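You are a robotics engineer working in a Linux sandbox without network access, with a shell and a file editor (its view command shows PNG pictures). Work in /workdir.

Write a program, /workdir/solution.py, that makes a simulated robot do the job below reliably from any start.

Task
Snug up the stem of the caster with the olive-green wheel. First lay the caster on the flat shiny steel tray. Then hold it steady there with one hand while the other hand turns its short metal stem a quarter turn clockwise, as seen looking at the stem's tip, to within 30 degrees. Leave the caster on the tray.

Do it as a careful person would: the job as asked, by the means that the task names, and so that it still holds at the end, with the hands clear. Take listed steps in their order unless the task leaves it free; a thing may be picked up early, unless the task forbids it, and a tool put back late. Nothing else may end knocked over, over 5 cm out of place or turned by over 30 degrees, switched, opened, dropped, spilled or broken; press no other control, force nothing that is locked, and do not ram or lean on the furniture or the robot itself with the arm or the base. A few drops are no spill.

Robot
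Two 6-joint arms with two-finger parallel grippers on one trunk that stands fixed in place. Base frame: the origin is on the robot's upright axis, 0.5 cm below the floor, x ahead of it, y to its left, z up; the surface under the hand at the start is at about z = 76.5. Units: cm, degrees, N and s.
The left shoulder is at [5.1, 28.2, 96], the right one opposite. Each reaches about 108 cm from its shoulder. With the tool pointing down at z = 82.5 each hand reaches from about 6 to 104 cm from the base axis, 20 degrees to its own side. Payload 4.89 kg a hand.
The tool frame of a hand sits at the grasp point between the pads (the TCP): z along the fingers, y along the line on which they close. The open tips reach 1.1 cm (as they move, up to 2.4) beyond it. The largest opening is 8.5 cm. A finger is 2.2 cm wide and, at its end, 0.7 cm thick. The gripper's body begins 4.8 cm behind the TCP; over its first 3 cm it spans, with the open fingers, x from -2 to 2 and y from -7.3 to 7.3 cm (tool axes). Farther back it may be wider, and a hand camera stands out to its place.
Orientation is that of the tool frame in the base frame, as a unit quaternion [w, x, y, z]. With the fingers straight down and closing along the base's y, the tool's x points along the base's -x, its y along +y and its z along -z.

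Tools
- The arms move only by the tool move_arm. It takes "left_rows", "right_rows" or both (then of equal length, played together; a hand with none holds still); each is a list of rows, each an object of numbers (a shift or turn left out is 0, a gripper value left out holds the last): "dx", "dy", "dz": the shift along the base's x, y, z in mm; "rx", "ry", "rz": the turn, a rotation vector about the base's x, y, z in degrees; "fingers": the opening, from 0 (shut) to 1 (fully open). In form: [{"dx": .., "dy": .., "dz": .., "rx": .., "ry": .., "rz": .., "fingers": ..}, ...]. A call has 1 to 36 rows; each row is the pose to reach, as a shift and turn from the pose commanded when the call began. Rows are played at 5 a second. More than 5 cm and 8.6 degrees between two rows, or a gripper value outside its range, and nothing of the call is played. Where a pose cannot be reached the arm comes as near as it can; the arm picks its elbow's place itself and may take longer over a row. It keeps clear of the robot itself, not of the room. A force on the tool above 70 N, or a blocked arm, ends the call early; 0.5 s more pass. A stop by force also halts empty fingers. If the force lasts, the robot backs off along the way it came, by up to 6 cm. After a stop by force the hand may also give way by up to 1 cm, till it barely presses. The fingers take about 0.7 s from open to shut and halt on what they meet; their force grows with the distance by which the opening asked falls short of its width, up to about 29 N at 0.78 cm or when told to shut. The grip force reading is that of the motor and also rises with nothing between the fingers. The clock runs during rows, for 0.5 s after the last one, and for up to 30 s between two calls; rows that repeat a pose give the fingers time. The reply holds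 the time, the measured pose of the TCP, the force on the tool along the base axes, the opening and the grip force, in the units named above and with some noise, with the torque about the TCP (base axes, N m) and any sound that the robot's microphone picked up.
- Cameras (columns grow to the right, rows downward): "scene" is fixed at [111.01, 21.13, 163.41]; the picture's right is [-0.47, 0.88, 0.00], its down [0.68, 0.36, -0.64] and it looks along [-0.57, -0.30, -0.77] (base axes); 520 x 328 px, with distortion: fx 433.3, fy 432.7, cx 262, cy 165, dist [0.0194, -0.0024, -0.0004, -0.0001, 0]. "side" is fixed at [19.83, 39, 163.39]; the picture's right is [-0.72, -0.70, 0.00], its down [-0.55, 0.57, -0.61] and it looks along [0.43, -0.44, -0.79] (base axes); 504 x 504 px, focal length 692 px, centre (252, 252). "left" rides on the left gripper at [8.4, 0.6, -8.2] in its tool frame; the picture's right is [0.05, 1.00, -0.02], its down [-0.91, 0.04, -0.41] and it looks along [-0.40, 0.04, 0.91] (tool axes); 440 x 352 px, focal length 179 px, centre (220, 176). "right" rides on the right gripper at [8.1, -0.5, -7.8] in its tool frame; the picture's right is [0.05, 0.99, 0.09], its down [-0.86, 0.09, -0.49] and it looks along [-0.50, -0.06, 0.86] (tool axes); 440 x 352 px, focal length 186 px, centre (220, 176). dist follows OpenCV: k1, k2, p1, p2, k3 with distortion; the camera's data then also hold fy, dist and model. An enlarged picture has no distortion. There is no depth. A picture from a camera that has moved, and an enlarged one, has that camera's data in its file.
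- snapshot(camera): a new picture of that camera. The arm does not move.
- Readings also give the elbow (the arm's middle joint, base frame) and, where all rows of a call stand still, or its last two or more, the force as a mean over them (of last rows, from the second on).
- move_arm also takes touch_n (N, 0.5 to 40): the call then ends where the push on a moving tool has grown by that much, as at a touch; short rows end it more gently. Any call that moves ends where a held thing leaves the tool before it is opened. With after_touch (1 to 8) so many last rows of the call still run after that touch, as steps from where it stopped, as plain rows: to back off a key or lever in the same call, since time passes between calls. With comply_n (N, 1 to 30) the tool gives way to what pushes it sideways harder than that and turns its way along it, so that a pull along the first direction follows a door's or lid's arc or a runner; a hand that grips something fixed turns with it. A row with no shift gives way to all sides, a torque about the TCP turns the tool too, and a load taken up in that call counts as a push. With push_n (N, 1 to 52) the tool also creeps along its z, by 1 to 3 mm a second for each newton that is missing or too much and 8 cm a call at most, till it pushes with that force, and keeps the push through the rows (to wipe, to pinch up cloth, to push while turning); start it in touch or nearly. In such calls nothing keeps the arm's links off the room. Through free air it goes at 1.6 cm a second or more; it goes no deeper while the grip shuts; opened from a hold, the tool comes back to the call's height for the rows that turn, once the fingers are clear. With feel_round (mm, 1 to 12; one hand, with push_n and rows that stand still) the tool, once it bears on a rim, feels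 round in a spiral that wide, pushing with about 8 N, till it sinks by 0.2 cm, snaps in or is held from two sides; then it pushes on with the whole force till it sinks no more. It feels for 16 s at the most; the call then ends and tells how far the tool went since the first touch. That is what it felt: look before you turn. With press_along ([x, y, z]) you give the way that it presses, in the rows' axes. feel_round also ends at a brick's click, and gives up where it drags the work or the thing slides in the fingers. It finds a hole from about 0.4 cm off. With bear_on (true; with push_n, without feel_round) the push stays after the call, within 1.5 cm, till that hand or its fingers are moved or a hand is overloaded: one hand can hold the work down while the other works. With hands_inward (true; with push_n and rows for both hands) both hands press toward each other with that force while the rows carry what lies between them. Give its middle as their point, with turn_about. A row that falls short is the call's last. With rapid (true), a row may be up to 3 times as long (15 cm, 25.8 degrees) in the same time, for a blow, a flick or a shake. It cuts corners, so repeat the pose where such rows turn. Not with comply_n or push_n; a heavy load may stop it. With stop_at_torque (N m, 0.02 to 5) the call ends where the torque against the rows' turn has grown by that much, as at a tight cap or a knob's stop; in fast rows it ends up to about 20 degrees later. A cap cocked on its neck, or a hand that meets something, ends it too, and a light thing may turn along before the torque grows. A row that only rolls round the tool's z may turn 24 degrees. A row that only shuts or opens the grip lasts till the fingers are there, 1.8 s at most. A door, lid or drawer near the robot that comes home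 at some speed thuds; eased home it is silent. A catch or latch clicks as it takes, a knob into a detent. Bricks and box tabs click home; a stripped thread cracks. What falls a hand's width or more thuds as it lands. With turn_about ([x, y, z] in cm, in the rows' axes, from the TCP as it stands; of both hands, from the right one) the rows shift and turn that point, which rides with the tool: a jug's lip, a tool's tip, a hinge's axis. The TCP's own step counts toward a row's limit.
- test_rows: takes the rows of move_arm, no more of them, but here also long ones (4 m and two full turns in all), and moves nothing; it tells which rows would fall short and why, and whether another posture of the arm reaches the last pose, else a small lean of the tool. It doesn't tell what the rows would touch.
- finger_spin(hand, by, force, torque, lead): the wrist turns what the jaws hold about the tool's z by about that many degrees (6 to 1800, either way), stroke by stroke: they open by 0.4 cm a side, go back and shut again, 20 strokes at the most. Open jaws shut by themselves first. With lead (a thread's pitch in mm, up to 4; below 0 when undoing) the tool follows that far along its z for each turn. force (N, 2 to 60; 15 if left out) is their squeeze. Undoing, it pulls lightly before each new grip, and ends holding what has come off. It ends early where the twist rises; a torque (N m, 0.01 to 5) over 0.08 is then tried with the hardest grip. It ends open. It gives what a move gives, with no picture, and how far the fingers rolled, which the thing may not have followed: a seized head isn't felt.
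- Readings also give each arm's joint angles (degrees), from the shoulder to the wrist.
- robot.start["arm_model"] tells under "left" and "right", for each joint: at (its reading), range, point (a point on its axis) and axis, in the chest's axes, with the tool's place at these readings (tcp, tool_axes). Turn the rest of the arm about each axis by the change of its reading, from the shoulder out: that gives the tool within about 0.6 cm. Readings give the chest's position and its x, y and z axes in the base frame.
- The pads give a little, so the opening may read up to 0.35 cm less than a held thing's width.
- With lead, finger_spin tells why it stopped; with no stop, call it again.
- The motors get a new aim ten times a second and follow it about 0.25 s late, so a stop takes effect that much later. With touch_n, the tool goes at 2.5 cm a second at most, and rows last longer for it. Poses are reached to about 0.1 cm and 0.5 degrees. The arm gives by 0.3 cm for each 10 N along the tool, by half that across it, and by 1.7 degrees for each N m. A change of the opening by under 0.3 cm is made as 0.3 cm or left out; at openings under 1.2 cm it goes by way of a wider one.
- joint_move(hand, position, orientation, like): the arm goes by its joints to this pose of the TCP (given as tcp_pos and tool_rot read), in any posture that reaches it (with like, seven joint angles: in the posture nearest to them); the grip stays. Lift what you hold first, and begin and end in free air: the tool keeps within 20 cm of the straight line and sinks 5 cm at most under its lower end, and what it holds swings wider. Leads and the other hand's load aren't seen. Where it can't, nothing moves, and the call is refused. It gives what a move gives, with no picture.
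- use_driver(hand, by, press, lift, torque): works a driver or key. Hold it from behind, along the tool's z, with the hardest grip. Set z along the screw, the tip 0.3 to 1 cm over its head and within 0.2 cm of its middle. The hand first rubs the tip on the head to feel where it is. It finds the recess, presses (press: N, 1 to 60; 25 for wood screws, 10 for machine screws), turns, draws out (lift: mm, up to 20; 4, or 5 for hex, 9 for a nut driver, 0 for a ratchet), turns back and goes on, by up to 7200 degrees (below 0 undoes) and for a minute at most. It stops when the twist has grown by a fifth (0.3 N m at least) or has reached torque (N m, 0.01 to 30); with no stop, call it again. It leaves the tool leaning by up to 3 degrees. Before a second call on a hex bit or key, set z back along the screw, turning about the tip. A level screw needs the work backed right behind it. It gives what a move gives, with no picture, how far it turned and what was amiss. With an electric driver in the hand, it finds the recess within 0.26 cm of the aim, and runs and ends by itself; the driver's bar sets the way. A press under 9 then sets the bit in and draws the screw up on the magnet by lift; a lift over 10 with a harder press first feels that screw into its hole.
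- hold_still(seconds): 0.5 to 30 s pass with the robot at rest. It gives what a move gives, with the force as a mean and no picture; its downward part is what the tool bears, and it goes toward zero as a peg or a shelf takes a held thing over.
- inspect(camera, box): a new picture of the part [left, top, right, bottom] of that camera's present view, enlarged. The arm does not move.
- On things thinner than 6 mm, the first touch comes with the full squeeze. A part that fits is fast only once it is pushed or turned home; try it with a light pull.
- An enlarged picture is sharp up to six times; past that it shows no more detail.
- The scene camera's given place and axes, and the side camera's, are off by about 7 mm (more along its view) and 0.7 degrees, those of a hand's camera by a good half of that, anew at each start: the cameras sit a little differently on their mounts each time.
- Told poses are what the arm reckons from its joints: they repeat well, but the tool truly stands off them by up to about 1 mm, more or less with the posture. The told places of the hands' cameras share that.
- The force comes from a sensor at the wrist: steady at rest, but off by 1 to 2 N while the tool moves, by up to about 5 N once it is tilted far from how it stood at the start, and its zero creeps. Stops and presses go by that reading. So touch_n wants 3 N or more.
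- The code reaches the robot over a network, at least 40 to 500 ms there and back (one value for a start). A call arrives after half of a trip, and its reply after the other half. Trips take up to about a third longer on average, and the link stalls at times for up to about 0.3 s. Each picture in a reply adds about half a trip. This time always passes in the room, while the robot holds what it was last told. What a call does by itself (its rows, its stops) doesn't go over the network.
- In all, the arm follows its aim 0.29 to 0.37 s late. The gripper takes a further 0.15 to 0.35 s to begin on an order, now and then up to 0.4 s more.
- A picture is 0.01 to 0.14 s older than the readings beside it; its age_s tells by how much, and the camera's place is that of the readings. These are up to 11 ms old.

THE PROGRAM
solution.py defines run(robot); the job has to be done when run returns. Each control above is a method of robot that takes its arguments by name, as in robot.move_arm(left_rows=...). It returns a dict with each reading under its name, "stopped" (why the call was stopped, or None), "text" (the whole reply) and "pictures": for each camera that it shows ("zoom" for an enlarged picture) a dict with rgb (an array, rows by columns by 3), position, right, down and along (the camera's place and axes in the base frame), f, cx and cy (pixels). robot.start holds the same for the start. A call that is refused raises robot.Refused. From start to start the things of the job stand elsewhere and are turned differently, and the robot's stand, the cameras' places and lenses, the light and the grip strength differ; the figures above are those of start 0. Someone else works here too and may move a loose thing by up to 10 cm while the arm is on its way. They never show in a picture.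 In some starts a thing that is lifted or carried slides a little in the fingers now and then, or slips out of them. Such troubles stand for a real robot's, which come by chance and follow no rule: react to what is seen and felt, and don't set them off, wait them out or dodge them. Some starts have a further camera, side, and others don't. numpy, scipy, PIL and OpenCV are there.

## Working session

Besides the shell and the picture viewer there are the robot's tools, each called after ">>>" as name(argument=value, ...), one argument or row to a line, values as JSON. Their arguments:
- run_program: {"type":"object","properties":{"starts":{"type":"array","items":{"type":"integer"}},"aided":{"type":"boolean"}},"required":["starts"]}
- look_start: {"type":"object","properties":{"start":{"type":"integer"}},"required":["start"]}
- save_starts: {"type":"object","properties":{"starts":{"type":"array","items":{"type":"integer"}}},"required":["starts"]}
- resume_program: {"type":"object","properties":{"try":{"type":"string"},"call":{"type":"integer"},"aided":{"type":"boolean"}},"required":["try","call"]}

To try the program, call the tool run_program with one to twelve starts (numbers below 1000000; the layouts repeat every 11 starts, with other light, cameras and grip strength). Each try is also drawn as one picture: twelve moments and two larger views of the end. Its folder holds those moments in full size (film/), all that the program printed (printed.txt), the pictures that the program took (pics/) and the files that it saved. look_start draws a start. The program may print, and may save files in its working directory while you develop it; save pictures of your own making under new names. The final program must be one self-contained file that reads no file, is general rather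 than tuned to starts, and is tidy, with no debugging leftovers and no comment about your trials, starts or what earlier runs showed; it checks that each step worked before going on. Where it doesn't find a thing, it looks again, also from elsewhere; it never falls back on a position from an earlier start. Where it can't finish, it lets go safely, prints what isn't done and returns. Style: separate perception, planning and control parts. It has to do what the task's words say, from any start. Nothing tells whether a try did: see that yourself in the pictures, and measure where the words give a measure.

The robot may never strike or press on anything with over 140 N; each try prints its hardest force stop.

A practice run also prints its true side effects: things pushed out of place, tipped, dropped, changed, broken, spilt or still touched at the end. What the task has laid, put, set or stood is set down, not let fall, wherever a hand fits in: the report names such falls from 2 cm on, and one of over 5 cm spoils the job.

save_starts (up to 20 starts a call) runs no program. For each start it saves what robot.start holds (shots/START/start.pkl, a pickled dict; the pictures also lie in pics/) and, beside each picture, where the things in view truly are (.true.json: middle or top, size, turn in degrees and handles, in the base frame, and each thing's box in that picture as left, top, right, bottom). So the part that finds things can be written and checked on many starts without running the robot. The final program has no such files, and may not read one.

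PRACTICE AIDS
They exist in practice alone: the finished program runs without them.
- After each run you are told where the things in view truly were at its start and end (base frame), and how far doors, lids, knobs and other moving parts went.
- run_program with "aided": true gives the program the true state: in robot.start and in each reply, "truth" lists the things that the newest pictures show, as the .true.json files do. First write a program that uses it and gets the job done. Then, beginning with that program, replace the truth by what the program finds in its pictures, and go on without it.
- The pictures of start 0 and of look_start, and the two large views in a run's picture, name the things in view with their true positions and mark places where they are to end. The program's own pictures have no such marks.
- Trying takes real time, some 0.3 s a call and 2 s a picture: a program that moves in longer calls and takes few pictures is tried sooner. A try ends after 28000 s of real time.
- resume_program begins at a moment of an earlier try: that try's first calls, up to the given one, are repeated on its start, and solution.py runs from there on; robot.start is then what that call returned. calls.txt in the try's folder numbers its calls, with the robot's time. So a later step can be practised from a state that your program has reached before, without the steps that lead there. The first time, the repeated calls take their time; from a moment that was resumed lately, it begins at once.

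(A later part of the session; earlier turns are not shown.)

```bash
cd /workdir && cat src/0_geometry.py src/2_planning.py
```

```text
"""Lay the olive-wheeled caster on the steel tray, hold it there with one hand
and turn its stem a quarter turn clockwise with the other.

Lengths are in cm, angles in degrees, forces in N.  Poses are 4 x 4 matrices in
the robot's base frame.  The parts: geometry, perception, planning, control.
"""
import itertools
from collections import namedtuple

import cv2
import numpy as np
from numpy.linalg import inv, norm
from scipy import ndimage
from scipy.spatial.transform import Rotation

# =============================================================================
# Geometry: poses, and the shapes of the caster, the tray and the arms
# =============================================================================

HANDS = ("left", "right")
AXES = dict(zip("xyz", np.eye(3)))
UP = AXES["z"]
NOMINAL_TABLE = 76.5
WORK_AREA = ((20, 116), (-62, 62))

# The caster's frame: origin in the wheel's middle, x toward the stem's tip, z up.
# A caster that lies on its other side has a pose with y mirrored.
AXLE_HEIGHT = 3.0
WHEEL_RADIUS, WHEEL_FACE = 5.75, 1.5
LEG_HEADING, LEG_WIDTH = 27.0, 3.45
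CROWN_RADIUS, CROWN_WIDTH = 3.0, 5.53
STEM_Y, STEM_RADIUS, STEM_TIP = 3.19, 1.03, 12.52
BOLT_X, BOLT_LENGTH = 11.44, 4.2
CASTER_MIDDLE = np.array([3.5, 1.2, 0.0])

# The tray's frame: origin in the middle of its underside, x along its length.
TRAY_HALF = np.array([14.0, 7.0])
TRAY_WALL, TRAY_FLOOR, TRAY_RIM = 0.2, 0.2, 1.1

MIRROR = np.diag([1.0, -1.0, 1.0, 1.0])


def unit(vectors):
    return vectors / np.maximum(norm(vectors, axis=-1, keepdims=True), 1e-9)


def rigid(turn=(0, 0, 0), move=(0, 0, 0)):
    """The pose with this rotation vector and this position."""
    pose = np.eye(4)
    pose[:3, :3] = Rotation.from_rotvec(np.radians(turn)).as_matrix()
    pose[:3, 3] = move
    return pose


def shift(x=0.0, y=0.0, z=0.0):
    return rigid(move=(x, y, z))


def spin(axis, angle):
    return rigid(turn=AXES[axis] * angle)


def place(pose, points):
    """Points of the pose's own frame, in the frame that the pose is given in."""
    return np.asarray(points, float) @ pose[:3, :3].T + pose[:3, 3]


def unmirrored(pose):
    return pose @ MIRROR if np.linalg.det(pose) < 0 else pose


def heading_of(pose):
    return np.degrees(np.arctan2(pose[1, 0], pose[0, 0]))


def tilt_of(pose):
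    return np.degrees(np.arccos(np.clip(pose[2, 2], -1, 1)))


def turn_between(start, end):
    """The rotation vector, in base axes, that takes one pose's axes to another's."""
    return np.degrees(Rotation.from_matrix(end[:3, :3] @ start[:3, :3].T).as_rotvec())


def apart(one, other, points):
    """How far these points of a thing move, at most, between two of its poses."""
    return norm(place(one, points) - place(other, points), axis=-1).max()


def wrap(angle, period=360.0):
    return (angle + period / 2) % period - period / 2


def line(start, end, count):
    return np.linspace(np.array(start, float), np.array(end, float), count)


def circle(centre, radius, axis, count, first=0.0, last=360.0):
    """Points on a circle about a coordinate axis, and their tangents."""
    k = "xyz".index(axis)
    one, two = np.eye(3)[(k + 1) % 3], np.eye(3)[(k + 2) % 3]
    angles = np.radians(np.linspace(first, last, count, endpoint=False))[:, None]
    radial = np.cos(angles) * one + np.sin(angles) * two
    return np.array(centre) + radius * radial, np.cross(AXES[axis], radial)


def room_in_tray(tray, points):
    """How far inside the tray's wall the outermost of the points lies."""
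    return (TRAY_HALF - TRAY_WALL - np.abs(place(inv(tray), points)[:, :2])).min()


FINGERS_DOWN = spin("y", 180)
FORK_OUTLINE = np.vstack([circle((0, 0, 0), 1.4, "z", 8)[0],
                          [(6.3, 6.2, 0), (9.0, 6.2, 0), (9.0, 0.1, 0)]])
CASTER_OUTLINE = np.vstack([circle((0, 0, 0), WHEEL_RADIUS, "z", 24)[0], FORK_OUTLINE,
                            [(12.2, 1.0, 0), (12.2, 5.3, 0), (STEM_TIP, 2.1, 0), (STEM_TIP, 4.2, 0)]])
TRAY_CORNERS = np.array([(1, 1, 0), (-1, 1, 0), (-1, -1, 0), (1, -1, 0)]) * np.r_[TRAY_HALF, 0]


def finger_balls(tool, gap):
    """The fingers and their links as balls (x, y, z, radius)."""
    splay = gap / 2 - 0.55
    tip = np.sqrt(5.75 ** 2 - splay ** 2) - 3.3
    finger = np.vstack([line((x, gap / 2 + 0.4, tip - 0.4, 0.8), (x, gap / 2 + 0.9, tip - 4.5, 1.2), 7)
                        for x in (-0.7, 0.7)]
                       + [line((0, gap / 2 + 2, tip - 5, 1.9), (0, y, -8, 2.4), 4) for y in (1.3, 6)])
    balls = np.vstack([finger, finger * (1, -1, 1, 1)])
    return np.c_[place(tool, balls[:, :3]), balls[:, 3]]


Posture = namedtuple("Posture", "balls roll slack")


class Arm:
    """An arm's kinematics, elbow up, and its body as balls (x, y, z, radius)."""

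    HAND_BALLS = np.array(
        [(0, 0, z, 4.1) for z in (-12, -16, -20, -23, -26)]
        + [(0, y, -7.2, 2.6) for y in (-4.6, -1.5, 1.5, 4.6)]
        + [(0, y, -3.4, 1.9) for y in (-3.9, 3.9)]
        + [(-3.8, 0, -9.7, 2.4), (5.5, 0, -10.3, 1.5), (8.4, 0, -9.2, 2.4)])

    def __init__(self, model, chest):
        points, axes = np.array(model["point"]), np.array(model["axis"])
        self.base = points[0] + chest
        self.aside = (points - points[0]) @ axes[1]
        planar = points - self.aside[:, None] * axes[1]
        self.upper, self.fore = norm(planar[3] - planar[1]), norm(planar[4] - planar[3])
        self.wrist_link = abs((points[6] - points[5]) @ axes[5])
        self.hand_length = abs((np.array(model["tcp"]) - points[5]) @ axes[6])
        self.roll_limit = min(np.abs(model["range"][6]))

    def _wrist(self, position, along):
        """The wrist's centre, the normal of the arm's plane and the way of the wrist's link."""
        wrist = position - self.hand_length * along
        x, y, _ = wrist - self.base
        heading = np.arctan2(y, x) - np.arcsin(np.clip(self.aside[5] / np.hypot(x, y), -1, 1))
        side = np.array([-np.sin(heading), np.cos(heading), 0.0])
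        return wrist, side, unit(np.cross(along, side))

    def roll(self, pose):
        """The last joint's angle at this pose of the tool."""
        link = self._wrist(pose[:3, 3], pose[:3, 2])[2]
        return np.degrees(np.arctan2(link @ pose[:3, 1], -link @ pose[:3, 0]))

    def pose(self, position, along, roll):
        """The tool's pose with its z along this way and the last joint at this angle."""
        link = self._wrist(position, along)[2]
        pose = shift(*position)
        pose[:3, :3] = np.column_stack([-link, np.cross(link, along), along])
        return pose @ spin("z", roll)

    def posture(self, pose):
        """The arm's body at this pose, and its slack: below 0 it is out of reach."""
        wrist, side, link = self._wrist(pose[:3, 3], pose[:3, 2])
        knuckle = wrist - self.wrist_link * link
        span = knuckle - self.aside[5] * side - self.base
        reach, way = norm(span), unit(span)
        foot = min((self.upper ** 2 - self.fore ** 2 + reach ** 2) / (2 * reach), self.upper)
        elbow = self.base + foot * way + np.sqrt(self.upper ** 2 - foot ** 2) * np.cross(way, side)
        inner, outer = self.aside[1] * side, self.aside[3] * side
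        fore_end = self.base + span + outer
        limbs = [(wrist - 4 * link, knuckle - 1.5 * link, 3, 4.3),
                 (knuckle, fore_end + 2 * unit(fore_end - knuckle), 5, 4.3),
                 (fore_end, elbow + outer, 10, 4.3),
                 (elbow + outer, elbow + 1.25 * inner, 4, 7.2),
                 (elbow + inner, self.base + inner, 7, 6.2)]
        balls = [np.c_[place(pose, self.HAND_BALLS[:, :3]), self.HAND_BALLS[:, 3]]]
        balls += [line([*start, radius], [*end, radius], count) for start, end, count, radius in limbs]
        roll = self.roll(pose)
        bend = np.degrees(np.arccos(min(abs(pose[:3, 2] @ side), 1.0)))
        slack = min(self.upper + self.fore - 0.7 - reach, reach - 18,
                    (self.roll_limit - 3 - abs(roll)) / 3, (bend - 20) / 3)
        return Posture(np.vstack(balls), roll, slack)


# =============================================================================
# Planning: grips, paths, and where on the tray both hands have room to work
# =============================================================================

QUARTER_TURN = 90.0
HOVER = 6.0             # how far short of its grip a hand waits and looks
CARRY_LIFT = 2.8
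ARM_GAP = 1.5
LEAST_MARGIN = -0.4     # how much of the room kept for safety a stance may use up

# Ranges of angles about the stem for the turning hand to swing in, the favoured one first.
SWINGS = ((-30, 32), (-22, 24), (-10, 36), (-34, 14), (-40, 4), (-40, 36))

# What reaches lower than the tray's rim: the fork, and the fingers that swing about the stem.
LOW_OUTLINE = np.vstack([FORK_OUTLINE, [(BOLT_X + x, STEM_Y + y, 0) for x in (-1.2, 1.2) for y in (-2.4, 2.4)]])

# Which hand does what, how far each leans away from the other, and the swing.
Stance = namedtuple("Stance", "holder hold_lean turner turn_lean swing margin cost")
# A swing from start to end, with the gap to be felt, the opening to go in with, and the bolt's angle after it.
Stroke = namedtuple("Stroke", "start end width opening bolt")


def other_hand(side):
    return HANDS[1 - HANDS.index(side)]


def carry_grip(caster):
    """From above, across the fork's crown, with the hand's camera over the wheel."""
    return unmirrored(caster @ shift(7.15, 3.44, -0.1) @ FINGERS_DOWN)


def hold_grip(caster, lean):
    """Across the fork's upper leg, with the fingertips on the wheel's face."""
    tips = spin("z", LEG_HEADING) @ shift(3.0, 0, WHEEL_FACE + 1.1 * abs(np.sin(np.radians(lean))))
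    return unmirrored(caster @ tips @ spin("y", -lean) @ FINGERS_DOWN @ shift(z=-2.0))


def stem_grip(caster, lean, swing, back=0.0):
    """Across the stem at its bolt, swung clockwise about it as seen facing its tip."""
    stem = unmirrored(caster @ shift(BOLT_X + 0.15, STEM_Y))
    return stem @ spin("x", -swing) @ spin("y", lean) @ spin("x", 180) @ shift(z=-1.6 - back)


def next_stroke(bolt, goal, swing):
    """The stroke that takes the bolt's angle (clockwise from level) nearest to the goal.

    The stem lies too low for a hand to come at it end on, so the hand swings over it, with
    the pads either on the bolt's ends or on the shank.  Pads that close on the shank push
    the bolt on until it stands within 15 degrees of the fingers' line.
    """
    options = []
    for start in range(swing[0], swing[1] + 1):
        skew = wrap(bolt - start, 180)
        if abs(skew) <= 12:
            width, pushed = BOLT_LENGTH, 0.0
        elif abs(skew) >= 45:
            width, pushed = 2 * STEM_RADIUS, np.sign(skew) * max(75 - abs(skew), 0)
        else:
            continue
        end = np.clip(start + goal - bolt - pushed, *swing)
        opening = max(width, BOLT_LENGTH * np.cos(np.radians(abs(skew) - 14))) + 1.3
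        stroke = Stroke(start, end, width, opening, bolt + pushed + end - start)
        options.append((abs(goal - stroke.bolt) + 0.1 * abs(pushed) + 0.01 * max(abs(start), abs(end)), stroke))
    return min(options)[1]


def swings_for(bolt, goal):
    """The swings in which a few strokes take the bolt to the goal."""
    def left_over(swing):
        angle = bolt
        for _ in range(3):
            angle = next_stroke(angle, goal, swing).bolt
        return abs(goal - angle)

    least = min(map(left_over, SWINGS))
    return [swing for swing in SWINGS if left_over(swing) <= least + 3]


def outward(side):
    return 1 if side == "left" else -1


def overhead(side, x, y):
    """High over the table, so far ahead and so far to the hand's own side."""
    return shift(x, y * outward(side), NOMINAL_TABLE + 36) @ FINGERS_DOWN


def parked(side, target):
    """At the hand's own side, out of the other's way, with its camera on the target."""
    position = overhead(side, 44, 42)[:3, 3]
    x, y, z = target - position
    lean = np.clip(np.degrees(np.arctan2(np.hypot(x, y), -z)) - 22, 0, 35)
    return shift(*position) @ spin("z", np.degrees(np.arctan2(y, x))) @ FINGERS_DOWN @ spin("y", -lean)


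def turn_goal(first, now):
    """The bolt's angle to aim for: a quarter turn on from how it stood at first, and from how it stands now."""
    return first + QUARTER_TURN + np.clip((now - first) / 2, -15, 15)


def seat_margins(caster, tray):
    """Room to the tray's wall: for what reaches below its rim, and for the whole caster."""
    return room_in_tray(tray, place(caster, LOW_OUTLINE)), room_in_tray(tray, place(caster, CASTER_OUTLINE))


def lies_on(caster, tray):
    """Whether the caster lies flat on the tray's floor, with room to turn its stem."""
    needed, whole = seat_margins(caster, tray)
    height = place(inv(tray) @ caster, CASTER_MIDDLE)[2] - TRAY_FLOOR - AXLE_HEIGHT
    return needed > 0 and whole > -1.5 and abs(height) < 0.6 and tilt_of(caster) < 5


def seats(tray, mirrored):
    """Poses of the caster lying on the tray: at every heading, in the middle and toward each end."""
    for heading in range(0, 360, 6):
        turned = spin("z", heading) @ (MIRROR if mirrored else np.eye(4))
        whole, low = place(turned, CASTER_OUTLINE), place(turned, LOW_OUTLINE)
        middles = [(points.min(axis=0) + points.max(axis=0)) / 2 for points in (whole, low)]
        play = TRAY_HALF[0] - np.ptp(whole[:, 0]) / 2 - 1.8
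        for along, across in itertools.product((0, -play, play), np.linspace(middles[0][1], middles[1][1], 4)):
            yield tray @ shift(along - middles[0][0], -across, TRAY_FLOOR + AXLE_HEIGHT) @ turned


def glide(arm, start, end, count=40):
    """Poses on a straight way, rolled the way round that the last joint allows."""
    rolls = np.linspace(arm.roll(start), arm.roll(end), count)
    return [arm.pose(position, along, roll) for position, along, roll in zip(
        line(start[:3, 3], end[:3, 3], count), unit(line(start[:3, 2], end[:3, 2], count)), rolls)]


def legs_of(path):
    """A caster's path cut into short legs."""
    length = sum(apart(one, two, CASTER_OUTLINE) for one, two in zip(path, path[1:]))
    return np.array_split(np.array(path), int(length / 12) + 1)


def gap_between(balls, others):
    distances = norm(balls[:, None, :3] - others[None, :, :3], axis=-1)
    return (distances - balls[:, None, 3] - others[None, :, 3]).min()


def worry(*margins):
    """A cost that grows steeply as any margin runs out."""
    return sum(np.exp(-max(margin, -20.0)) for margin in margins)


class Planner:
    """Chooses poses and paths that keep the arms off each other and off what stands about."""

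    CORNER, CELLS = np.array([0.0, -90.0]), (130, 180, 45)

    def __init__(self, arms, table, clutter):
        self.arms, self.table = arms, table
        solid = np.zeros(self.CELLS, bool)
        solid[0, 0, 0] = True
        solid[self._cells(clutter)] = True
        solid = np.logical_or.accumulate(solid[:, :, ::-1], axis=2)[:, :, ::-1]
        self.free = ndimage.distance_transform_edt(~solid)

    def _cells(self, points):
        cells = np.rint(points - np.r_[self.CORNER, self.table]).astype(int)
        return tuple(np.clip(cells, 0, np.array(self.CELLS) - 1).T)

    def clearance(self, balls):
        return (self.free[self._cells(balls[:, :3])] - balls[:, 3]).min()

    def sweep(self, side, poses):
        """All that an arm takes up at these poses, and its least margin there."""
        postures = [self.arms[side].posture(pose) for pose in poses]
        balls = np.vstack([posture.balls for posture in postures])
        limbs = balls[balls[:, 3] > 4]
        return balls, min(min(posture.slack for posture in postures), self.clearance(balls) - 1.0,
                          (limbs[:, 2] - limbs[:, 3]).min() - self.table - 2.0)

    def route(self, side, start, goal, other_arm):
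        """The poses to glide through: the goal alone if the straight way is clear, else the shortest detour."""
        def margins(*poses):
            path = [pose for one, two in zip(poses, poses[1:]) for pose in glide(self.arms[side], one, two, 20)]
            balls, room = self.sweep(side, path or poses)
            return np.array([room, gap_between(balls, other_arm) - ARM_GAP])

        def spare(*poses):
            return (margins(*poses) - wanted).min()

        def length(via):
            return norm(via[:3, 3] - start[:3, 3]) + norm(via[:3, 3] - goal[:3, 3])

        wanted = np.minimum(np.minimum(margins(start), margins(goal)), 2.3) - 0.3
        best, best_spare = [goal], spare(start, goal)
        steps = itertools.product((-16, -8, 0, 8), (-24, -12, 0, 12, 24), (0, 6, 16))
        for via in sorted((shift(*step) @ end for step in steps for end in (start, goal)), key=length):
            if best_spare >= 0:
                break
            if spare(via) > best_spare and spare(start, via, goal) > best_spare:
                best, best_spare = [via, goal], spare(start, via, goal)
        return best

    def viewpoint(self, side, mount, target, distance, roll, slant):
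        """A pose of the hand that has its camera see the target clear of the fingers.

        The last joint's roll and the view's slant from upright are wishes; the nearest
        pose with room for the arm is given, or None.
        """
        arm = self.arms[side]
        sight = mount[:3, :3] @ unit(np.array([0, -0.16, 1]))
        natural = np.degrees(np.arctan2(-sight[0], sight[2]))
        wishes = itertools.product(range(-160, 161, 20), (0, 15, 30, 45))
        for turn, tip in sorted(wishes, key=lambda wish: abs(wish[0] - roll) + 2 * abs(wish[1] - slant)):
            pose = arm.pose(target, -UP, turn) @ spin("y", natural - tip)
            pose[:3, 3] = target - pose[:3, :3] @ (mount[:3, 3] + distance * sight)
            if self.sweep(side, [pose])[1] > 1.5 and self.clearance(np.r_[pose[:3, 3], 6][None]) > 0:
                return pose
        return None

    def stance(self, caster, swings):
        """The best way for the two hands to work on a caster that lies so."""
        stances = []
        for holder in HANDS:
            turner = other_hand(holder)
            holds = []
            for lean in (0, 10, 20, 30):
                grip = hold_grip(caster, lean)
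                balls, margin = self.sweep(holder, [grip])
                holds.append((lean, balls, min(margin, self.sweep(holder, [shift(z=HOVER) @ grip])[1])))
            for lean, (rank, swing) in itertools.product((10, 20, 30, 40), enumerate(swings)):
                balls, margin = self.sweep(turner, [stem_grip(caster, lean, angle, back)
                                                    for angle in np.linspace(*swing, 4) for back in (0, HOVER)])
                for hold_lean, hold_balls, hold_margin in holds:
                    margins = (margin, hold_margin, gap_between(balls, hold_balls) - ARM_GAP)
                    habit = 0.002 * (abs(hold_lean - 10) + abs(lean - 20)) + 0.02 * rank
                    stances.append(Stance(holder, hold_lean, turner, lean, swing,
                                          min(margins), worry(*margins) + habit))
        return min(stances, key=lambda stance: stance.cost)

    def seat(self, caster, tray, swings, carriers=HANDS):
        """The hand to carry the caster with and the pose on the tray to lay it in, or None."""
        options = []
        for side in carriers:
            pick = carry_grip(caster)
            pick_margin = self.sweep(side, [pick, shift(z=HOVER) @ pick])[1]
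            for seat in seats(tray, mirrored=np.linalg.det(caster) < 0):
                needed, whole = seat_margins(seat, tray)
                grip = carry_grip(seat)
                margin = self.sweep(side, [grip, shift(z=HOVER) @ grip])[1]
                if min(pick_margin, margin, needed - 0.6) > 0:
                    twist = abs(self.arms[side].roll(grip) - self.arms[side].roll(pick))
                    off_centre = norm(place(inv(tray) @ seat, CASTER_MIDDLE)[:2])
                    habit = 0.5 * max(1.0 - whole, 0) + 0.0005 * twist + 0.01 * off_centre
                    options.append((worry(pick_margin, margin, 2.5 * needed) + habit, side, seat))
        best_cost, best = np.inf, None
        for cost, side, seat in sorted(options, key=lambda option: option[0]):
            if cost >= best_cost:
                break
            stance = self.stance(seat, swings)
            if stance.margin > LEAST_MARGIN and cost + stance.cost < best_cost:
                best_cost, best = cost + stance.cost, (side, seat)
        return best

    def carry_path(self, side, caster, seat):
        """The caster's poses on the lowest clear way from where it hangs to above its seat."""
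        arm = self.arms[side]
        grips = glide(arm, carry_grip(caster), carry_grip(seat))
        turn = sum(turn_between(one, two)[2] for one, two in zip(grips, grips[1:]))
        start, end = place(caster, CASTER_MIDDLE), place(seat, CASTER_MIDDLE)
        shares = np.linspace(0, 1, 41)
        underside = CASTER_OUTLINE - AXLE_HEIGHT * UP

        def way(lift, window):
            return [shift(*(start + share * (end - start))[:2], end[2] + lift)
                    @ spin("z", np.interp(share, window, (-turn, 0))) @ shift(*-end) @ seat for share in shares]

        def room(path):
            points = np.vstack([place(pose, underside) for pose in path])
            return min(self.clearance(np.c_[points, np.zeros(len(points))]), 4.0)

        for lift in np.arange(CARRY_LIFT, 25, 1.5):
            path = max((way(lift, window) for window in ((0, 1), (0, 0.5), (0.25, 0.75), (0.5, 1))), key=room)
            if room(path) >= min(1.0, room(path[:1]), room(path[-1:])):
                break
        return path

    def carrying(self, side, path, grip):
        """The hand's poses for a caster's path: leaning to keep it level in this grip, if there is room for that."""
        poses = [caster @ grip for caster in path]
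        return poses if self.sweep(side, poses)[1] > 0 else [carry_grip(caster) for caster in path]
```

```bash
cd /workdir && cat dev/showlog.py dev/spy.py dev/trace.py dev/build.sh; python3 dev/showlog.py 010_start12 57 70 | cut -c1-400
```

```text
import pickle,sys
L=pickle.load(open(sys.argv[1]+'/log.pkl','rb'))
a=int(sys.argv[2]) if len(sys.argv)>2 else 0; b=int(sys.argv[3]) if len(sys.argv)>3 else 999
for i,e in enumerate(L):
    if not a<=i<=b: continue
    r=e['reading']
    if e['side']:
        h=e['side'][0]; print(i,e['tag'],h,r['t'],r[h+'_tcp_pos'],r[h+'_joint angles'],'F',r[h+'_wrist_force'],r[h+'_finger_gap'],(r['stopped'] or '')[:90])
    else: print(i,e['tag'],e['name'],e['args'])


import pickle, time
class Spy:
    """Development only: records every reply."""
    def __init__(s, robot):
        s._r=robot; s.start=robot.start; s.Refused=robot.Refused; s.truth={}; s.log=[]; s.tag=''; s.last=robot.start; s._note('start',{},robot.start)
    def _note(s,name,k,r):
        for t in r.get('truth') or []: s.truth[t['name']]=t
        if 'left_tcp_pos' in r: s.last=r
        s.log.append(dict(name=name,tag=s.tag,args={a:b for a,b in k.items() if 'rows' not in a},side=[a[:-5] for a in k if 'rows' in a],
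            reading={a:b for a,b in s.last.items() if a not in('pictures','truth')},pictures=r.get('pictures'),truth=dict(s.truth),fresh=[t['name'] for t in r.get('truth') or []]))
        return r
    def __getattr__(s,name):
        return lambda **k: s._note(name,k,getattr(s._r,name)(**k))
    def dump(s): pickle.dump(s.log,open('log.pkl','wb'))
def true_caster(T):
    W=np.array(T['caster wheel']['centre']); S=np.array(T['caster stem']['centre'])
    d=S-W
    return shift(*W)@spin('z',np.degrees(np.arctan2(d[1],d[0])-np.arctan2(3.15,10.05)))
def true_tray(T):
    t=T.get('steel tray inside')
    return shift(*t['top'])@shift(z=-.2)@spin('z',t['yaw']+90)

_plain_run=run
def run(robot):
    spy=Spy(robot); g=globals()
    def fmt(x):
        if isinstance(x,np.ndarray) and x.shape==(4,4): return '<%.1f %.1f %.2f h%.0f t%.0f%s>'%(*x[:3,3],heading_of(x),tilt_of(x),' M' if np.linalg.det(x)<0 else '')
        if isinstance(x,(float,np.floating)): return '%.2f'%x
        if isinstance(x,(tuple,list)): return '('+' '.join(map(fmt,x))+')'
        if isinstance(x,View): return 'view'
        return str(x)
    def wrapf(f,name,tag=False,only=lambda r:True):
        def w(*a,**k):
            old=spy.tag; t0=time.process_time()
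            if tag: spy.tag=name
            r=f(*a,**k); spy.tag=old
            if only(r): print(len(spy.log)-1,'t%.0f'%spy.last['t'],name,*[x for x in a if isinstance(x,str)],'->',fmt(r),'[%.0fs]'%(time.process_time()-t0) if time.process_time()-t0>5 else '')
            return r
        return w
    def measure(view, shape, guesses, leeway, rounds, needed):
        s = best_of(fit(view, shape, guess, leeway, rounds) for guess in guesses)
        print(len(spy.log)-1,'  measure',shape.__name__,needed,fmt(s),'LOW' if s.support<needed else '')
        return s.pose if s.support >= needed else None
    g['measure']=measure
    for n in ('mount_error','measure_bolt','next_stroke','lies_on')[:2]+('lies_on',): g[n]=wrapf(g[n],n)
    for n in ('spot_caster','spot_tray'): g[n]=wrapf(g[n],n)
    for c,ns in ((Scout,'survey _search examine_tray sight_stem'),(Carrier,'take carry set_down let_go _load'),(Job,'hold turn_stem _stroke _seat _stance_on_tray release')):
        for n in ns.split(): setattr(c,n,wrapf(getattr(c,n),n,True))
    Planner.route=wrapf(Planner.route,'route',only=lambda r:len(r)>1)
    Body.go=wrapf(Body.go,'GO',only=lambda r:not r); Body.follow=wrapf(Body.follow,'FOLLOW',only=lambda r:not r); Body.fingers=wrapf(Body.fingers,'fingers',only=lambda r:r<6.5)
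    import io,contextlib
    buf=io.StringIO()
    try:
        with contextlib.redirect_stdout(buf): _plain_run(spy)
    finally:
        spy.dump(); open('trace.txt','w').write(buf.getvalue()); print(buf.getvalue().splitlines()[-1])
cd /workdir; if [ "$1" = final ]; then cat src/*.py > solution.py; else cat src/*.py dev/spy.py dev/trace.py > solution.py; fi; python3 -c "import solution"; rm -rf __pycache__; wc -l solution.pyTraceback (most recent call last):
  File "/workdir/dev/showlog.py", line 2, in <module>
    L=pickle.load(open(sys.argv[1]+'/log.pkl','rb'))
                  ~~~~^^^^^^^^^^^^^^^^^^^^^^^^^^^^^
FileNotFoundError: [Errno 2] No such file or directory: '010_start12/log.pkl'
```

```bash
cd /workdir && python3 dev/showlog.py runs/010_start12 55 95 | cut -c1-300; python3 dev/showlog.py runs/010_start12 203 211 | cut -c1-300; python3 - <<'E'
import pickle
L=pickle.load(open('runs/010_start12/log.pkl','rb'))
for i in (62,86,88,90): print(i,L[i]['args'],L[i]['reading']['text'][:900],'\n')
E
```

```text
55 take left 159.1 [44.62, 12.9, 77.89] [21.3, 21.9, 0.0, 126.9, 149.6, 90.6, 103.4] F [-0.9, -0.2, 0.3] 8.51 
56 take snapshot {'camera': 'left'}
57 take hold_still {'seconds': 0.5}
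58 take left 164.8 [44.59, 12.89, 77.9] [21.3, 21.9, 0.0, 126.7, 149.3, 90.6, 103.4] F [-2.1, 2.5, 0.0] 5.68 
59 take left 168.0 [44.58, 12.87, 81.02] [21.4, 17.5, 0.0, 125.8, 144.0, 90.7, 103.5] F [-0.3, -0.1, -8.7] 5.68 
60 _load hold_still {'seconds': 0.5}
61 take snapshot {'camera': 'left'}
62 carry left 173.1 [47.34, 13.81, 80.87] [19.2, 19.5, 0.0, 122.8, 142.6, 90.8, 85.1] F [-0.3, 0.0, -0.2] 5.78 stopped in row 7 (left hand): the force on the tool changed by as much as was asked; the c
63 _load hold_still {'seconds': 0.5}
64 let_go left 177.3 [47.27, 13.85, 81.14] [19.1, 19.2, 0.0, 122.4, 141.3, 90.6, 84.7] F [-0.2, -0.5, -0.3] 7.36 
65 let_go left 179.6 [47.31, 13.8, 84.68] [19.1, 14.9, 0.0, 121.2, 136.5, 90.7, 85.2] F [-0.4, -0.4, -0.5] 7.36 
66 let_go left 181.5 [47.31, 13.8, 84.67] [19.1, 14.9, 0.0, 121.2, 136.5, 90.7, 85.2] F [-0.5, -0.4, -0.2] 8.51 
67  left 184.1 [51.43, 12.68, 97.07] [12.6, 9.8, 0.0, 105.0, 109.9, 77.4, 67.4] F [-1.9, -0.5, -0.3] 8.51 
68  snapshot {'camera': 'left'}
69  inspect {'camera': 'left', 'box': [123, 88, 291, 222]}
70  left 188.4 [52.85, 13.88, 93.97] [10.9, 12.6, 0.0, 106.5, 113.9, 77.2, 67.4] F [-1.6, -0.6, 0.3] 8.51 
71  snapshot {'camera': 'left'}
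72  inspect {'camera': 'left', 'box': [116, 66, 305, 217]}
73 examine_tray left 195.1 [64.0, 14.13, 103.47] [13.8, 19.3, 0.0, 83.5, 104.5, 90.4, 2.7] F [-0.8, -0.6, -0.6] 8.51 
74 examine_tray inspect {'camera': 'left', 'box': [134, 71, 304, 208]}
75 take right 208.2 [43.99, -42.02, 112.49] [-43.7, -22.0, 0.0, 112.7, 75.4, 58.0, -117.7] F [1.1, 0.2, -0.2] 8.51 
76 take left 212.9 [47.39, 14.1, 83.91] [18.5, 15.7, 0.0, 121.5, 137.2, 90.2, 82.9] F [-0.8, 0.1, -0.2] 8.51 
77 take snapshot {'camera': 'left'}
78 take inspect {'camera': 'left', 'box': [0, 0, 337, 270]}
79 take left 220.2 [47.44, 14.03, 77.88] [18.6, 23.4, 0.0, 124.1, 148.0, 90.3, 82.9] F [-0.4, 0.0, 0.8] 8.51 
80 take snapshot {'camera': 'left'}
81 take hold_still {'seconds': 0.5}
82 take left 225.7 [47.43, 14.04, 77.9] [18.6, 23.3, 0.0, 124.0, 147.8, 90.2, 82.9] F [-1.5, 2.5, 1.5] 5.68 
83 take left 229.6 [47.42, 14.01, 80.94] [18.7, 19.3, 0.0, 123.1, 143.1, 90.4, 82.9] F [-1.4, -0.9, -4.9] 5.35 
84 _load hold_still {'seconds': 0.5}
85 take snapshot {'camera': 'left'}
86 carry left 235.7 [52.33, 14.75, 81.15] [16.1, 23.0, 0.0, 116.2, 138.7, 90.2, 49.2] F [0.6, 0.1, -3.3] 5.28 stopped in row 11 (left hand): the force on the tool changed by as much as was asked; the 
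87 _load hold_still {'seconds': 0.5}
88 let_go left 239.4 [52.31, 14.72, 81.15] [16.2, 23.1, 0.0, 116.0, 138.4, 90.3, 49.5] F [-0.9, -0.9, -4.1] 5.28 stopped in row 7 (left hand): the force on the tool changed by as much as was asked; the c
89 _load hold_still {'seconds': 0.5}
90 let_go left 243.1 [52.32, 14.7, 81.15] [16.4, 23.2, 0.0, 115.9, 138.5, 90.6, 49.6] F [-1.0, -0.7, -2.4] 5.28 stopped in row 7 (left hand): the force on the tool changed by as much as was asked; the c
91 _load hold_still {'seconds': 0.5}
92 let_go left 246.7 [52.32, 14.69, 81.14] [16.5, 23.2, 0.0, 115.9, 138.5, 90.8, 49.7] F [-1.1, -0.2, -2.5] 5.28 stopped in row 7 (left hand): the force on the tool changed by as much as was asked; the c
93 _load hold_still {'seconds': 0.5}
94 let_go left 250.3 [52.31, 14.71, 81.16] [16.3, 23.1, 0.0, 115.9, 138.4, 90.4, 49.5] F [-1.1, -0.4, -2.2] 5.28 stopped in row 7 (left hand): the force on the tool changed by as much as was asked; the c
95 _load hold_still {'seconds': 0.5}
203 _load hold_still {'seconds': 0.5}
204 let_go left 451.2 [52.29, 14.66, 81.34] [16.4, 23.0, 0.0, 115.7, 138.0, 90.5, 49.6] F [-1.0, -1.3, -2.2] 5.21 stopped in row 7 (left hand): the force on the tool changed by as much as was asked; the c
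205 _load hold_still {'seconds': 0.5}
206 let_go left 454.9 [52.28, 14.66, 81.34] [16.5, 22.9, 0.0, 115.9, 138.3, 90.7, 49.7] F [-2.1, -2.1, -2.7] 5.21 stopped in row 7 (left hand): the force on the tool changed by as much as was asked; the c
207 let_go left 457.2 [52.28, 14.68, 81.35] [16.3, 22.9, 0.0, 115.8, 137.9, 90.3, 49.5] F [-1.0, -1.6, -0.4] 7.36 
208 let_go left 459.4 [52.3, 14.71, 84.92] [16.2, 19.1, 0.0, 114.2, 132.5, 90.3, 49.5] F [-1.1, -0.9, -0.2] 7.36 
209 let_go left 461.4 [52.29, 14.71, 84.92] [16.2, 19.1, 0.0, 114.2, 132.5, 90.3, 49.5] F [-1.1, -0.5, -0.3] 8.51 
210  left 464.2 [54.23, 9.59, 96.9] [17.2, 19.0, 0.0, 91.7, 99.4, 82.1, 33.5] F [-1.4, -1.3, -0.5] 8.51 
211  snapshot {'camera': 'left'}
62 {'touch_n': 6} t: 173.1
left_tcp_pos: [47.34, 13.81, 80.87]
left_tool_rot: [0.007, -0.544, 0.839, 0.002]
left_wrist_force: [-0.3, 0.0, -0.2]
left_torque: [0.03, -0.05, 0.0]
left_finger_gap: 5.78
left_finger_force: 0.0
left_joint angles: [19.2, 19.5, 0.0, 122.8, 142.6, 90.8, 85.1]
left_elbow: [19.19, 36.69, 136.1]
right_tcp_pos: [44.0, -42.01, 112.49]
right_tool_rot: [0.249, -0.544, 0.783, 0.17]
right_wrist_force: [1.5, 0.0, -0.1]
right_torque: [0.04, 0.18, 0.04]
right_finger_gap: 8.51
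right_finger_force: 0.0
right_joint angles: [-43.7, -22.0, 0.0, 112.7, 75.4, 58.0, -117.7]
right_elbow: [-5.0, -30.51, 135.39]
left joints allow a turn about the tool's z of: [260.0, -90.0]
chest position: [0.02, 0.02, 95.99]
chest axes: [[1.0, 0.0, -0.0001], [0.0, 1.0, -0.0001], [0.0001, 0.0001, 1.0]]
stopped in row 7 (left hand): the force on the tool changed by as much as was asked; the commanded pose now lies on the r 

86 {'touch_n': 6} t: 235.7
left_tcp_pos: [52.33, 14.75, 81.15]
left_tool_rot: [-0.003, -0.285, 0.959, 0.004]
left_wrist_force: [0.6, 0.1, -3.3]
left_torque: [0.15, 0.05, -0.04]
left_finger_gap: 5.28
left_finger_force: 27.3
left_joint angles: [16.1, 23.0, 0.0, 116.2, 138.7, 90.2, 49.2]
left_elbow: [21.79, 36.71, 135.08]
right_tcp_pos: [44.02, -42.02, 112.49]
right_tool_rot: [0.249, -0.544, 0.783, 0.17]
right_wrist_force: [1.5, -0.5, -0.6]
right_torque: [0.13, 0.17, 0.05]
right_finger_gap: 8.51
right_finger_force: 0.1
right_joint angles: [-43.7, -22.0, 0.0, 112.7, 75.4, 58.0, -117.7]
right_elbow: [-5.0, -30.51, 135.39]
left joints allow a turn about the tool's z of: [220.0, -120.0]
chest position: [0.04, 0.01, 95.99]
chest axes: [[1.0, 0.0, -0.0003], [0.0, 1.0, 0.0], [0.0003, 0.0, 1.0]]
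stopped in row 11 (left hand): the force on the tool changed by as much as was asked; the commanded pose now lies on the r 

88 {'touch_n': 15} t: 239.4
left_tcp_pos: [52.31, 14.72, 81.15]
left_tool_rot: [-0.003, -0.287, 0.958, 0.005]
left_wrist_force: [-0.9, -0.9, -4.1]
left_torque: [0.2, 0.05, -0.02]
left_finger_gap: 5.28
left_finger_force: 27.2
left_joint angles: [16.2, 23.1, 0.0, 116.0, 138.4, 90.3, 49.5]
left_elbow: [21.79, 36.71, 135.08]
right_tcp_pos: [43.99, -42.02, 112.49]
right_tool_rot: [0.249, -0.544, 0.783, 0.17]
right_wrist_force: [1.7, -0.2, -0.4]
right_torque: [0.08, 0.19, 0.07]
right_finger_gap: 8.51
right_finger_force: 0.1
right_joint angles: [-43.7, -22.0, 0.0, 112.7, 75.4, 58.0, -117.7]
right_elbow: [-5.0, -30.51, 135.39]
left joints allow a turn about the tool's z of: [220.0, -120.0]
chest position: [0.02, 0.01, 95.99]
chest axes: [[1.0, 0.0, -0.0001], [0.0, 1.0, 0.0], [0.0001, 0.0, 1.0]]
stopped in row 7 (left hand): the force on the tool changed by as much as was asked; the commanded pose now lies on the r 

90 {'touch_n': 15} t: 243.1
left_tcp_pos: [52.32, 14.7, 81.15]
left_tool_rot: [-0.001, -0.286, 0.958, 0.008]
left_wrist_force: [-1.0, -0.7, -2.4]
left_torque: [0.17, 0.01, 0.01]
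left_finger_gap: 5.28
left_finger_force: 26.8
left_joint angles: [16.4, 23.2, 0.0, 115.9, 138.5, 90.6, 49.6]
left_elbow: [21.8, 36.6, 135.09]
right_tcp_pos: [43.99, -42.02, 112.49]
right_tool_rot: [0.249, -0.544, 0.783, 0.17]
right_wrist_force: [1.9, -0.4, -0.4]
right_torque: [0.11, 0.21, 0.09]
right_finger_gap: 8.51
right_finger_force: 0.0
right_joint angles: [-43.7, -22.0, 0.0, 112.7, 75.4, 58.0, -117.7]
right_elbow: [-5.0, -30.51, 135.39]
left joints allow a turn about the tool's z of: [220.0, -120.0]
chest position: [0.02, 0.01, 95.99]
chest axes: [[1.0, 0.0, 0.0], [0.0, 1.0, 0.0], [0.0, 0.0, 1.0]]
stopped in row 7 (left hand): the force on the tool changed by as much as was asked; the commanded pose now lies on the row's line, 
```

```bash
cd /workdir && cat runs/010_start2/trace.txt | cut -c1-160; ls runs/010_start12 runs/010_start12/film; ls runs/010_start12/pics | head -100
```

```text
29 t43 spot_caster -> (0.67 <47.6 2.2 77.41 h105 t0>) 
29 t43 spot_caster -> (0.44 <47.6 2.2 77.60 h104 t1>) 
29 t43 spot_caster -> (0.70 <47.6 2.5 78.80 h104 t1>) 
29 t43 spot_caster -> (0.07 <47.5 2.5 78.73 h160 t1 M>) 
29 t43 spot_caster -> (0.51 <45.9 1.6 78.61 h104 t2>) 
29 t43 spot_caster -> (0.66 <46.9 3.0 78.28 h105 t0>) 
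29 t43 spot_tray -> (0.29 <62.0 20.0 75.38 h93 t0>) 
29 t43 spot_tray -> (0.60 <68.0 -3.5 75.38 h24 t0>) 
29 t43 spot_tray -> (0.45 <67.5 -3.5 75.38 h30 t0>) 
29 t43 spot_tray -> (0.64 <68.0 -4.0 75.38 h24 t0>) 
29 t43 spot_tray -> (0.52 <66.5 -4.0 75.38 h27 t0>) 
29 t43 spot_tray -> (0.53 <67.5 -3.0 75.38 h27 t0>) 
29 t43 survey -> None [19s]
31 t67 spot_caster -> (0.70 <47.1 2.1 77.55 h104 t1>) 
32   measure caster_shape 0.62 (0.81 <47.1 2.1 77.55 h104 t0>) 
34 t74 spot_caster -> (0.62 <48.4 1.7 77.71 h104 t1>) 
35   measure caster_shape 0.62 (0.84 <48.4 1.7 77.79 h104 t0>) 
37 t80 spot_caster -> (0.73 <47.8 1.7 77.53 h104 t0>) 
38   measure caster_shape 0.62 (0.85 <47.8 1.7 77.53 h104 t0>) 
38 t80 mount_error -> (<-0.4 -0.0 -1.16 h0 t0> <47.4 1.8 78.68 h104 t0>) 
38 t80 measure_bolt -> 0.00 
41 t91 spot_caster -> (0.72 <46.8 1.9 78.72 h104 t1>) 
42   measure caster_shape 0.62 (0.82 <46.8 1.8 78.72 h104 t1>) 
44 t97 spot_caster -> (0.69 <47.4 2.4 78.76 h104 t1>) 
45   measure caster_shape 0.62 (0.86 <47.3 2.4 78.81 h104 t1>) 
47 t102 spot_caster -> (0.71 <47.9 2.0 78.62 h104 t1>) 
48   measure caster_shape 0.62 (0.82 <48.0 2.0 78.65 h104 t0>) 
48 t102 mount_error -> (<-0.6 -0.4 -0.15 h-1 t0> <47.4 1.8 78.72 h105 t0>) 
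48 t102 measure_bolt -> 0.00 
50   measure tray_shape 0.4 (0.81 <68.0 -4.2 75.54 h26 t0>) 
50 t108 examine_tray -> None 
50 t108 lies_on -> False 
50 t108 _stance_on_tray -> None 
50 t108 _seat -> (right <73.8 -1.3 78.74 h-178 t0>) [8s]
53 t122 spot_caster -> (0.57 <49.6 4.7 78.66 h71 t0>) 
54   measure caster_shape 0.62 (0.81 <49.6 4.7 78.66 h71 t0>) 
54 t122 take -> False 
56 t126 let_go -> None 
58 t128 spot_caster -> (0.66 <49.6 4.6 78.76 h71 t1>) 
59   measure caster_shape 0.62 (0.84 <49.6 4.6 78.75 h71 t0>) 
59 t128 measure_bolt -> 6.00 
59 t128 lies_on -> False 
59 t128 _stance_on_tray -> None 
59 t128 _seat -> (right <73.8 -1.3 78.74 h-178 t0>) [12s]
61 t144 spot_caster -> (0.62 <49.7 4.6 78.68 h71 t0>) 
62   measure caster_shape 0.62 (0.80 <49.7 4.6 78.67 h71 t0>) 
64   measure caster_shape 0.58 (0.75 <49.8 4.7 78.68 h71 t0>) 
66 t155 fingers right -> 5.68 
68 t159 _load -> -2.10 
68 t159 take -> False 
69 t160 _load -> -1.70 
72 t166 let_go -> None 
74 t168 spot_caster -> (0.70 <49.5 4.4 78.76 h71 t1>) 
75   measure caster_shape 0.62 (0.85 <49.5 4.4 78.75 h71 t0>) 
75 t168 measure_bolt -> 6.00 
75 t168 lies_on -> False 
75 t168 _stance_on_tray -> None 
75 t168 _seat -> (right <73.8 -1.3 78.74 h-178 t0>) [12s]
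77 t184 spot_caster -> (0.60 <49.7 4.4 78.68 h71 t0>) 
78   measure caster_shape 0.62 (0.79 <49.7 4.4 78.68 h71 t0>) 
80   measure caster_shape 0.58 (0.76 <49.7 4.4 78.72 h71 t1>) 
82 t194 fingers right -> 5.68 
84 t199 _load -> 0.60 
84 t199 take -> False 
85 t200 _load -> 0.20 
88 t206 let_go -> None 
90 t208 spot_caster -> (0.73 <49.7 4.5 78.74 h71 t1>) 
91   measure caster_shape 0.62 (0.85 <49.7 4.5 78.76 h71 t0>) 
91 t208 measure_bolt -> 6.00 
91 t208 lies_on -> False 
91 t208 _stance_on_tray -> None 
91 t208 _seat -> (right <73.8 -1.3 78.74 h-178 t0>) [12s]
93 t224 spot_caster -> (0.57 <49.9 4.6 78.69 h71 t0>) 
94   measure caster_shape 0.62 (0.79 <49.8 4.6 78.70 h71 t0>) 
96   measure caster_shape 0.58 (0.75 <49.9 4.6 78.71 h71 t1>) 
98 t233 fingers right -> 5.68 
100 t237 _load -> 9.40 
101   measure caster_shape 0.58 (0.76 <49.9 4.6 81.58 h71 t0>) 
101 t237 take -> True 
103 t242 _load -> 9.00 
104   measure caster_shape 0.58 (0.80 <56.7 2.2 81.52 h98 t1>) 
106 t248 _load -> 9.20 
107   measure caster_shape 0.58 (0.82 <63.2 0.7 81.63 h127 t0>) 
109 t254 _load -> 9.50 
110   measure caster_shape 0.58 (0.82 <68.8 -0.2 79.47 h155 t12>) 
112 t260 _load -> 9.80 
113   measure caster_shape 0.58 (0.84 <73.9 -1.3 81.25 h-177 t0>) 
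113 t260 carry -> True 
114   measure tray_shape 0.4 (0.57 <68.1 -4.5 75.65 h26 t0>) 
116 t264 _load -> 9.50 
117   measure caster_shape 0.58 (0.84 <73.8 -1.3 80.28 h-177 t0>) 
119 t268 _load -> 9.20 
120   measure caster_shape 0.58 (0.84 <73.8 -1.3 78.99 h-177 t0>) 
120 t268 set_down -> None 
121 t270 _load -> 9.10 
123 t272 _load -> 7.70 
125 t275 _load -> 0.90 
128 t282 let_go -> None 
130 t284 spot_caster -> (0.68 <73.8 -1.3 78.95 h-177 t1>) 
131   measure caster_shape 0.62 (0.82 <73.8 -1.3 78.97 h-177 t1>) 
131 t284 measure_bolt -> 5.00 
134   measure tray_shape 0.4 (0.79 <67.9 -4.2 75.58 h26 t0>) 
134 t294 examine_tray -> None 
134 t294 lies_on -> True 
134 t294 _stance_on_tray -> (left 20 right 20 (-30 32) 3.53 0.08) 
137 t304 spot_caster -> (0.67 <73.8 -1.3 78.89 h-178 t0>) 
138   measure caster_shape 0.62 (0.83 <73.8 -1.3 78.88 h-178 t0>) 
139 t308 fingers left -> 5.44 
141 t314 FOLLOW left -> False 
142 t316 fingers left -> 3.44 
142 t316 hold -> True 
145   measure caster_shape 0.45 (0.71 <74.2 -1.6 78.83 h180 t0>) 
145 t323 measure_bolt -> 6.00 
145 t323 sight_stem right -> True 
147 t327 fingers right -> 5.47 
149 t332 fingers right -> 4.32 
151 t339 fingers right -> 5.28 
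152 t340 _stroke -> None 
155   measure caster_shape 0.45 (0.75 <74.2 -1.6 78.82 h180 t0>) 
155 t345 measure_bolt -> 44.00 
155 t345 sight_stem right -> True 
157 t350 fingers right -> 3.36 
159 t355 fingers right -> 2.00 
161 t363 fingers right -> 2.96 
162 t365 _stroke -> None 
165   measure caster_shape 0.45 (0.75 <74.2 -1.6 78.81 h-179 t0>) 
165 t369 measure_bolt -> -86.00 
165 t369 sight_stem right -> True 
165 t369 turn_stem -> True 
168 t377 fingers left -> 5.52 
170 t381 release -> None 
172 t384 spot_caster -> (0.70 <74.0 -1.7 78.87 h-180 t1>) 
173   measure caster_shape 0.62 (0.82 <74.0 -1.7 78.89 h-180 t1>) 
175   measure tray_shape 0.4 (0.73 <68.1 -4.3 75.56 h26 t0>) 
175 t391 examine_tray -> None 
175 t391 lies_on -> True 
Done: the caster lies on the tray, its stem turned 94 degrees clockwise.
runs/010_start12:
calls.txt
film
film.png
log.pkl
pics
printed.txt
solution.py
trace.txt

runs/010_start12/film:
00_0s.png
01_23s.png
02_54s.png
03_94s.png
04_121s.png
05_162s.png
06_220s.png
07_279s.png
08_349s.png
09_433s.png
10_575s.png
11_692s.png
000_left.json
000_left.png
000_right.json
000_right.png
000_scene.json
000_scene.png
000_side.json
000_side.png
004_left.json
004_left.png
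006_left.json
006_left.png
009_left.json
009_left.png
011_left.json
011_left.png
014_left.json
014_left.png
017_left.json
017_left.png
021_right.json
021_right.png
024_right.json
024_right.png
026_right.json
026_right.png
029_right.json
029_right.png
031_right.json
031_right.png
034_right.json
034_right.png
037_scene.json
037_scene.png
038_side.json
038_side.png
041_left.json
041_left.png
042_zoom.json
042_zoom.png
045_left.json
045_left.png
046_zoom.json
046_zoom.png
049_left.json
049_left.png
050_zoom.json
050_zoom.png
055_right.json
055_right.png
056_zoom.json
056_zoom.png
059_right.json
059_right.png
060_zoom.json
060_zoom.png
063_right.json
063_right.png
064_zoom.json
064_zoom.png
067_zoom.json
067_zoom.png
071_left.json
071_left.png
073_zoom.json
073_zoom.png
075_left.json
075_left.png
081_left.json
081_left.png
090_left.json
090_left.png
091_zoom.json
091_zoom.png
093_left.json
093_left.png
094_zoom.json
094_zoom.png
097_zoom.json
097_zoom.png
101_left.json
101_left.png
102_zoom.json
102_zoom.png
105_left.json
105_left.png
110_left.json
110_left.png
249_left.json
249_left.png
250_zoom.json
250_zoom.png
252_left.json
252_left.png
253_zoom.json
253_zoom.png
255_zoom.json
255_zoom.png
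259_left.json
259_left.png
```

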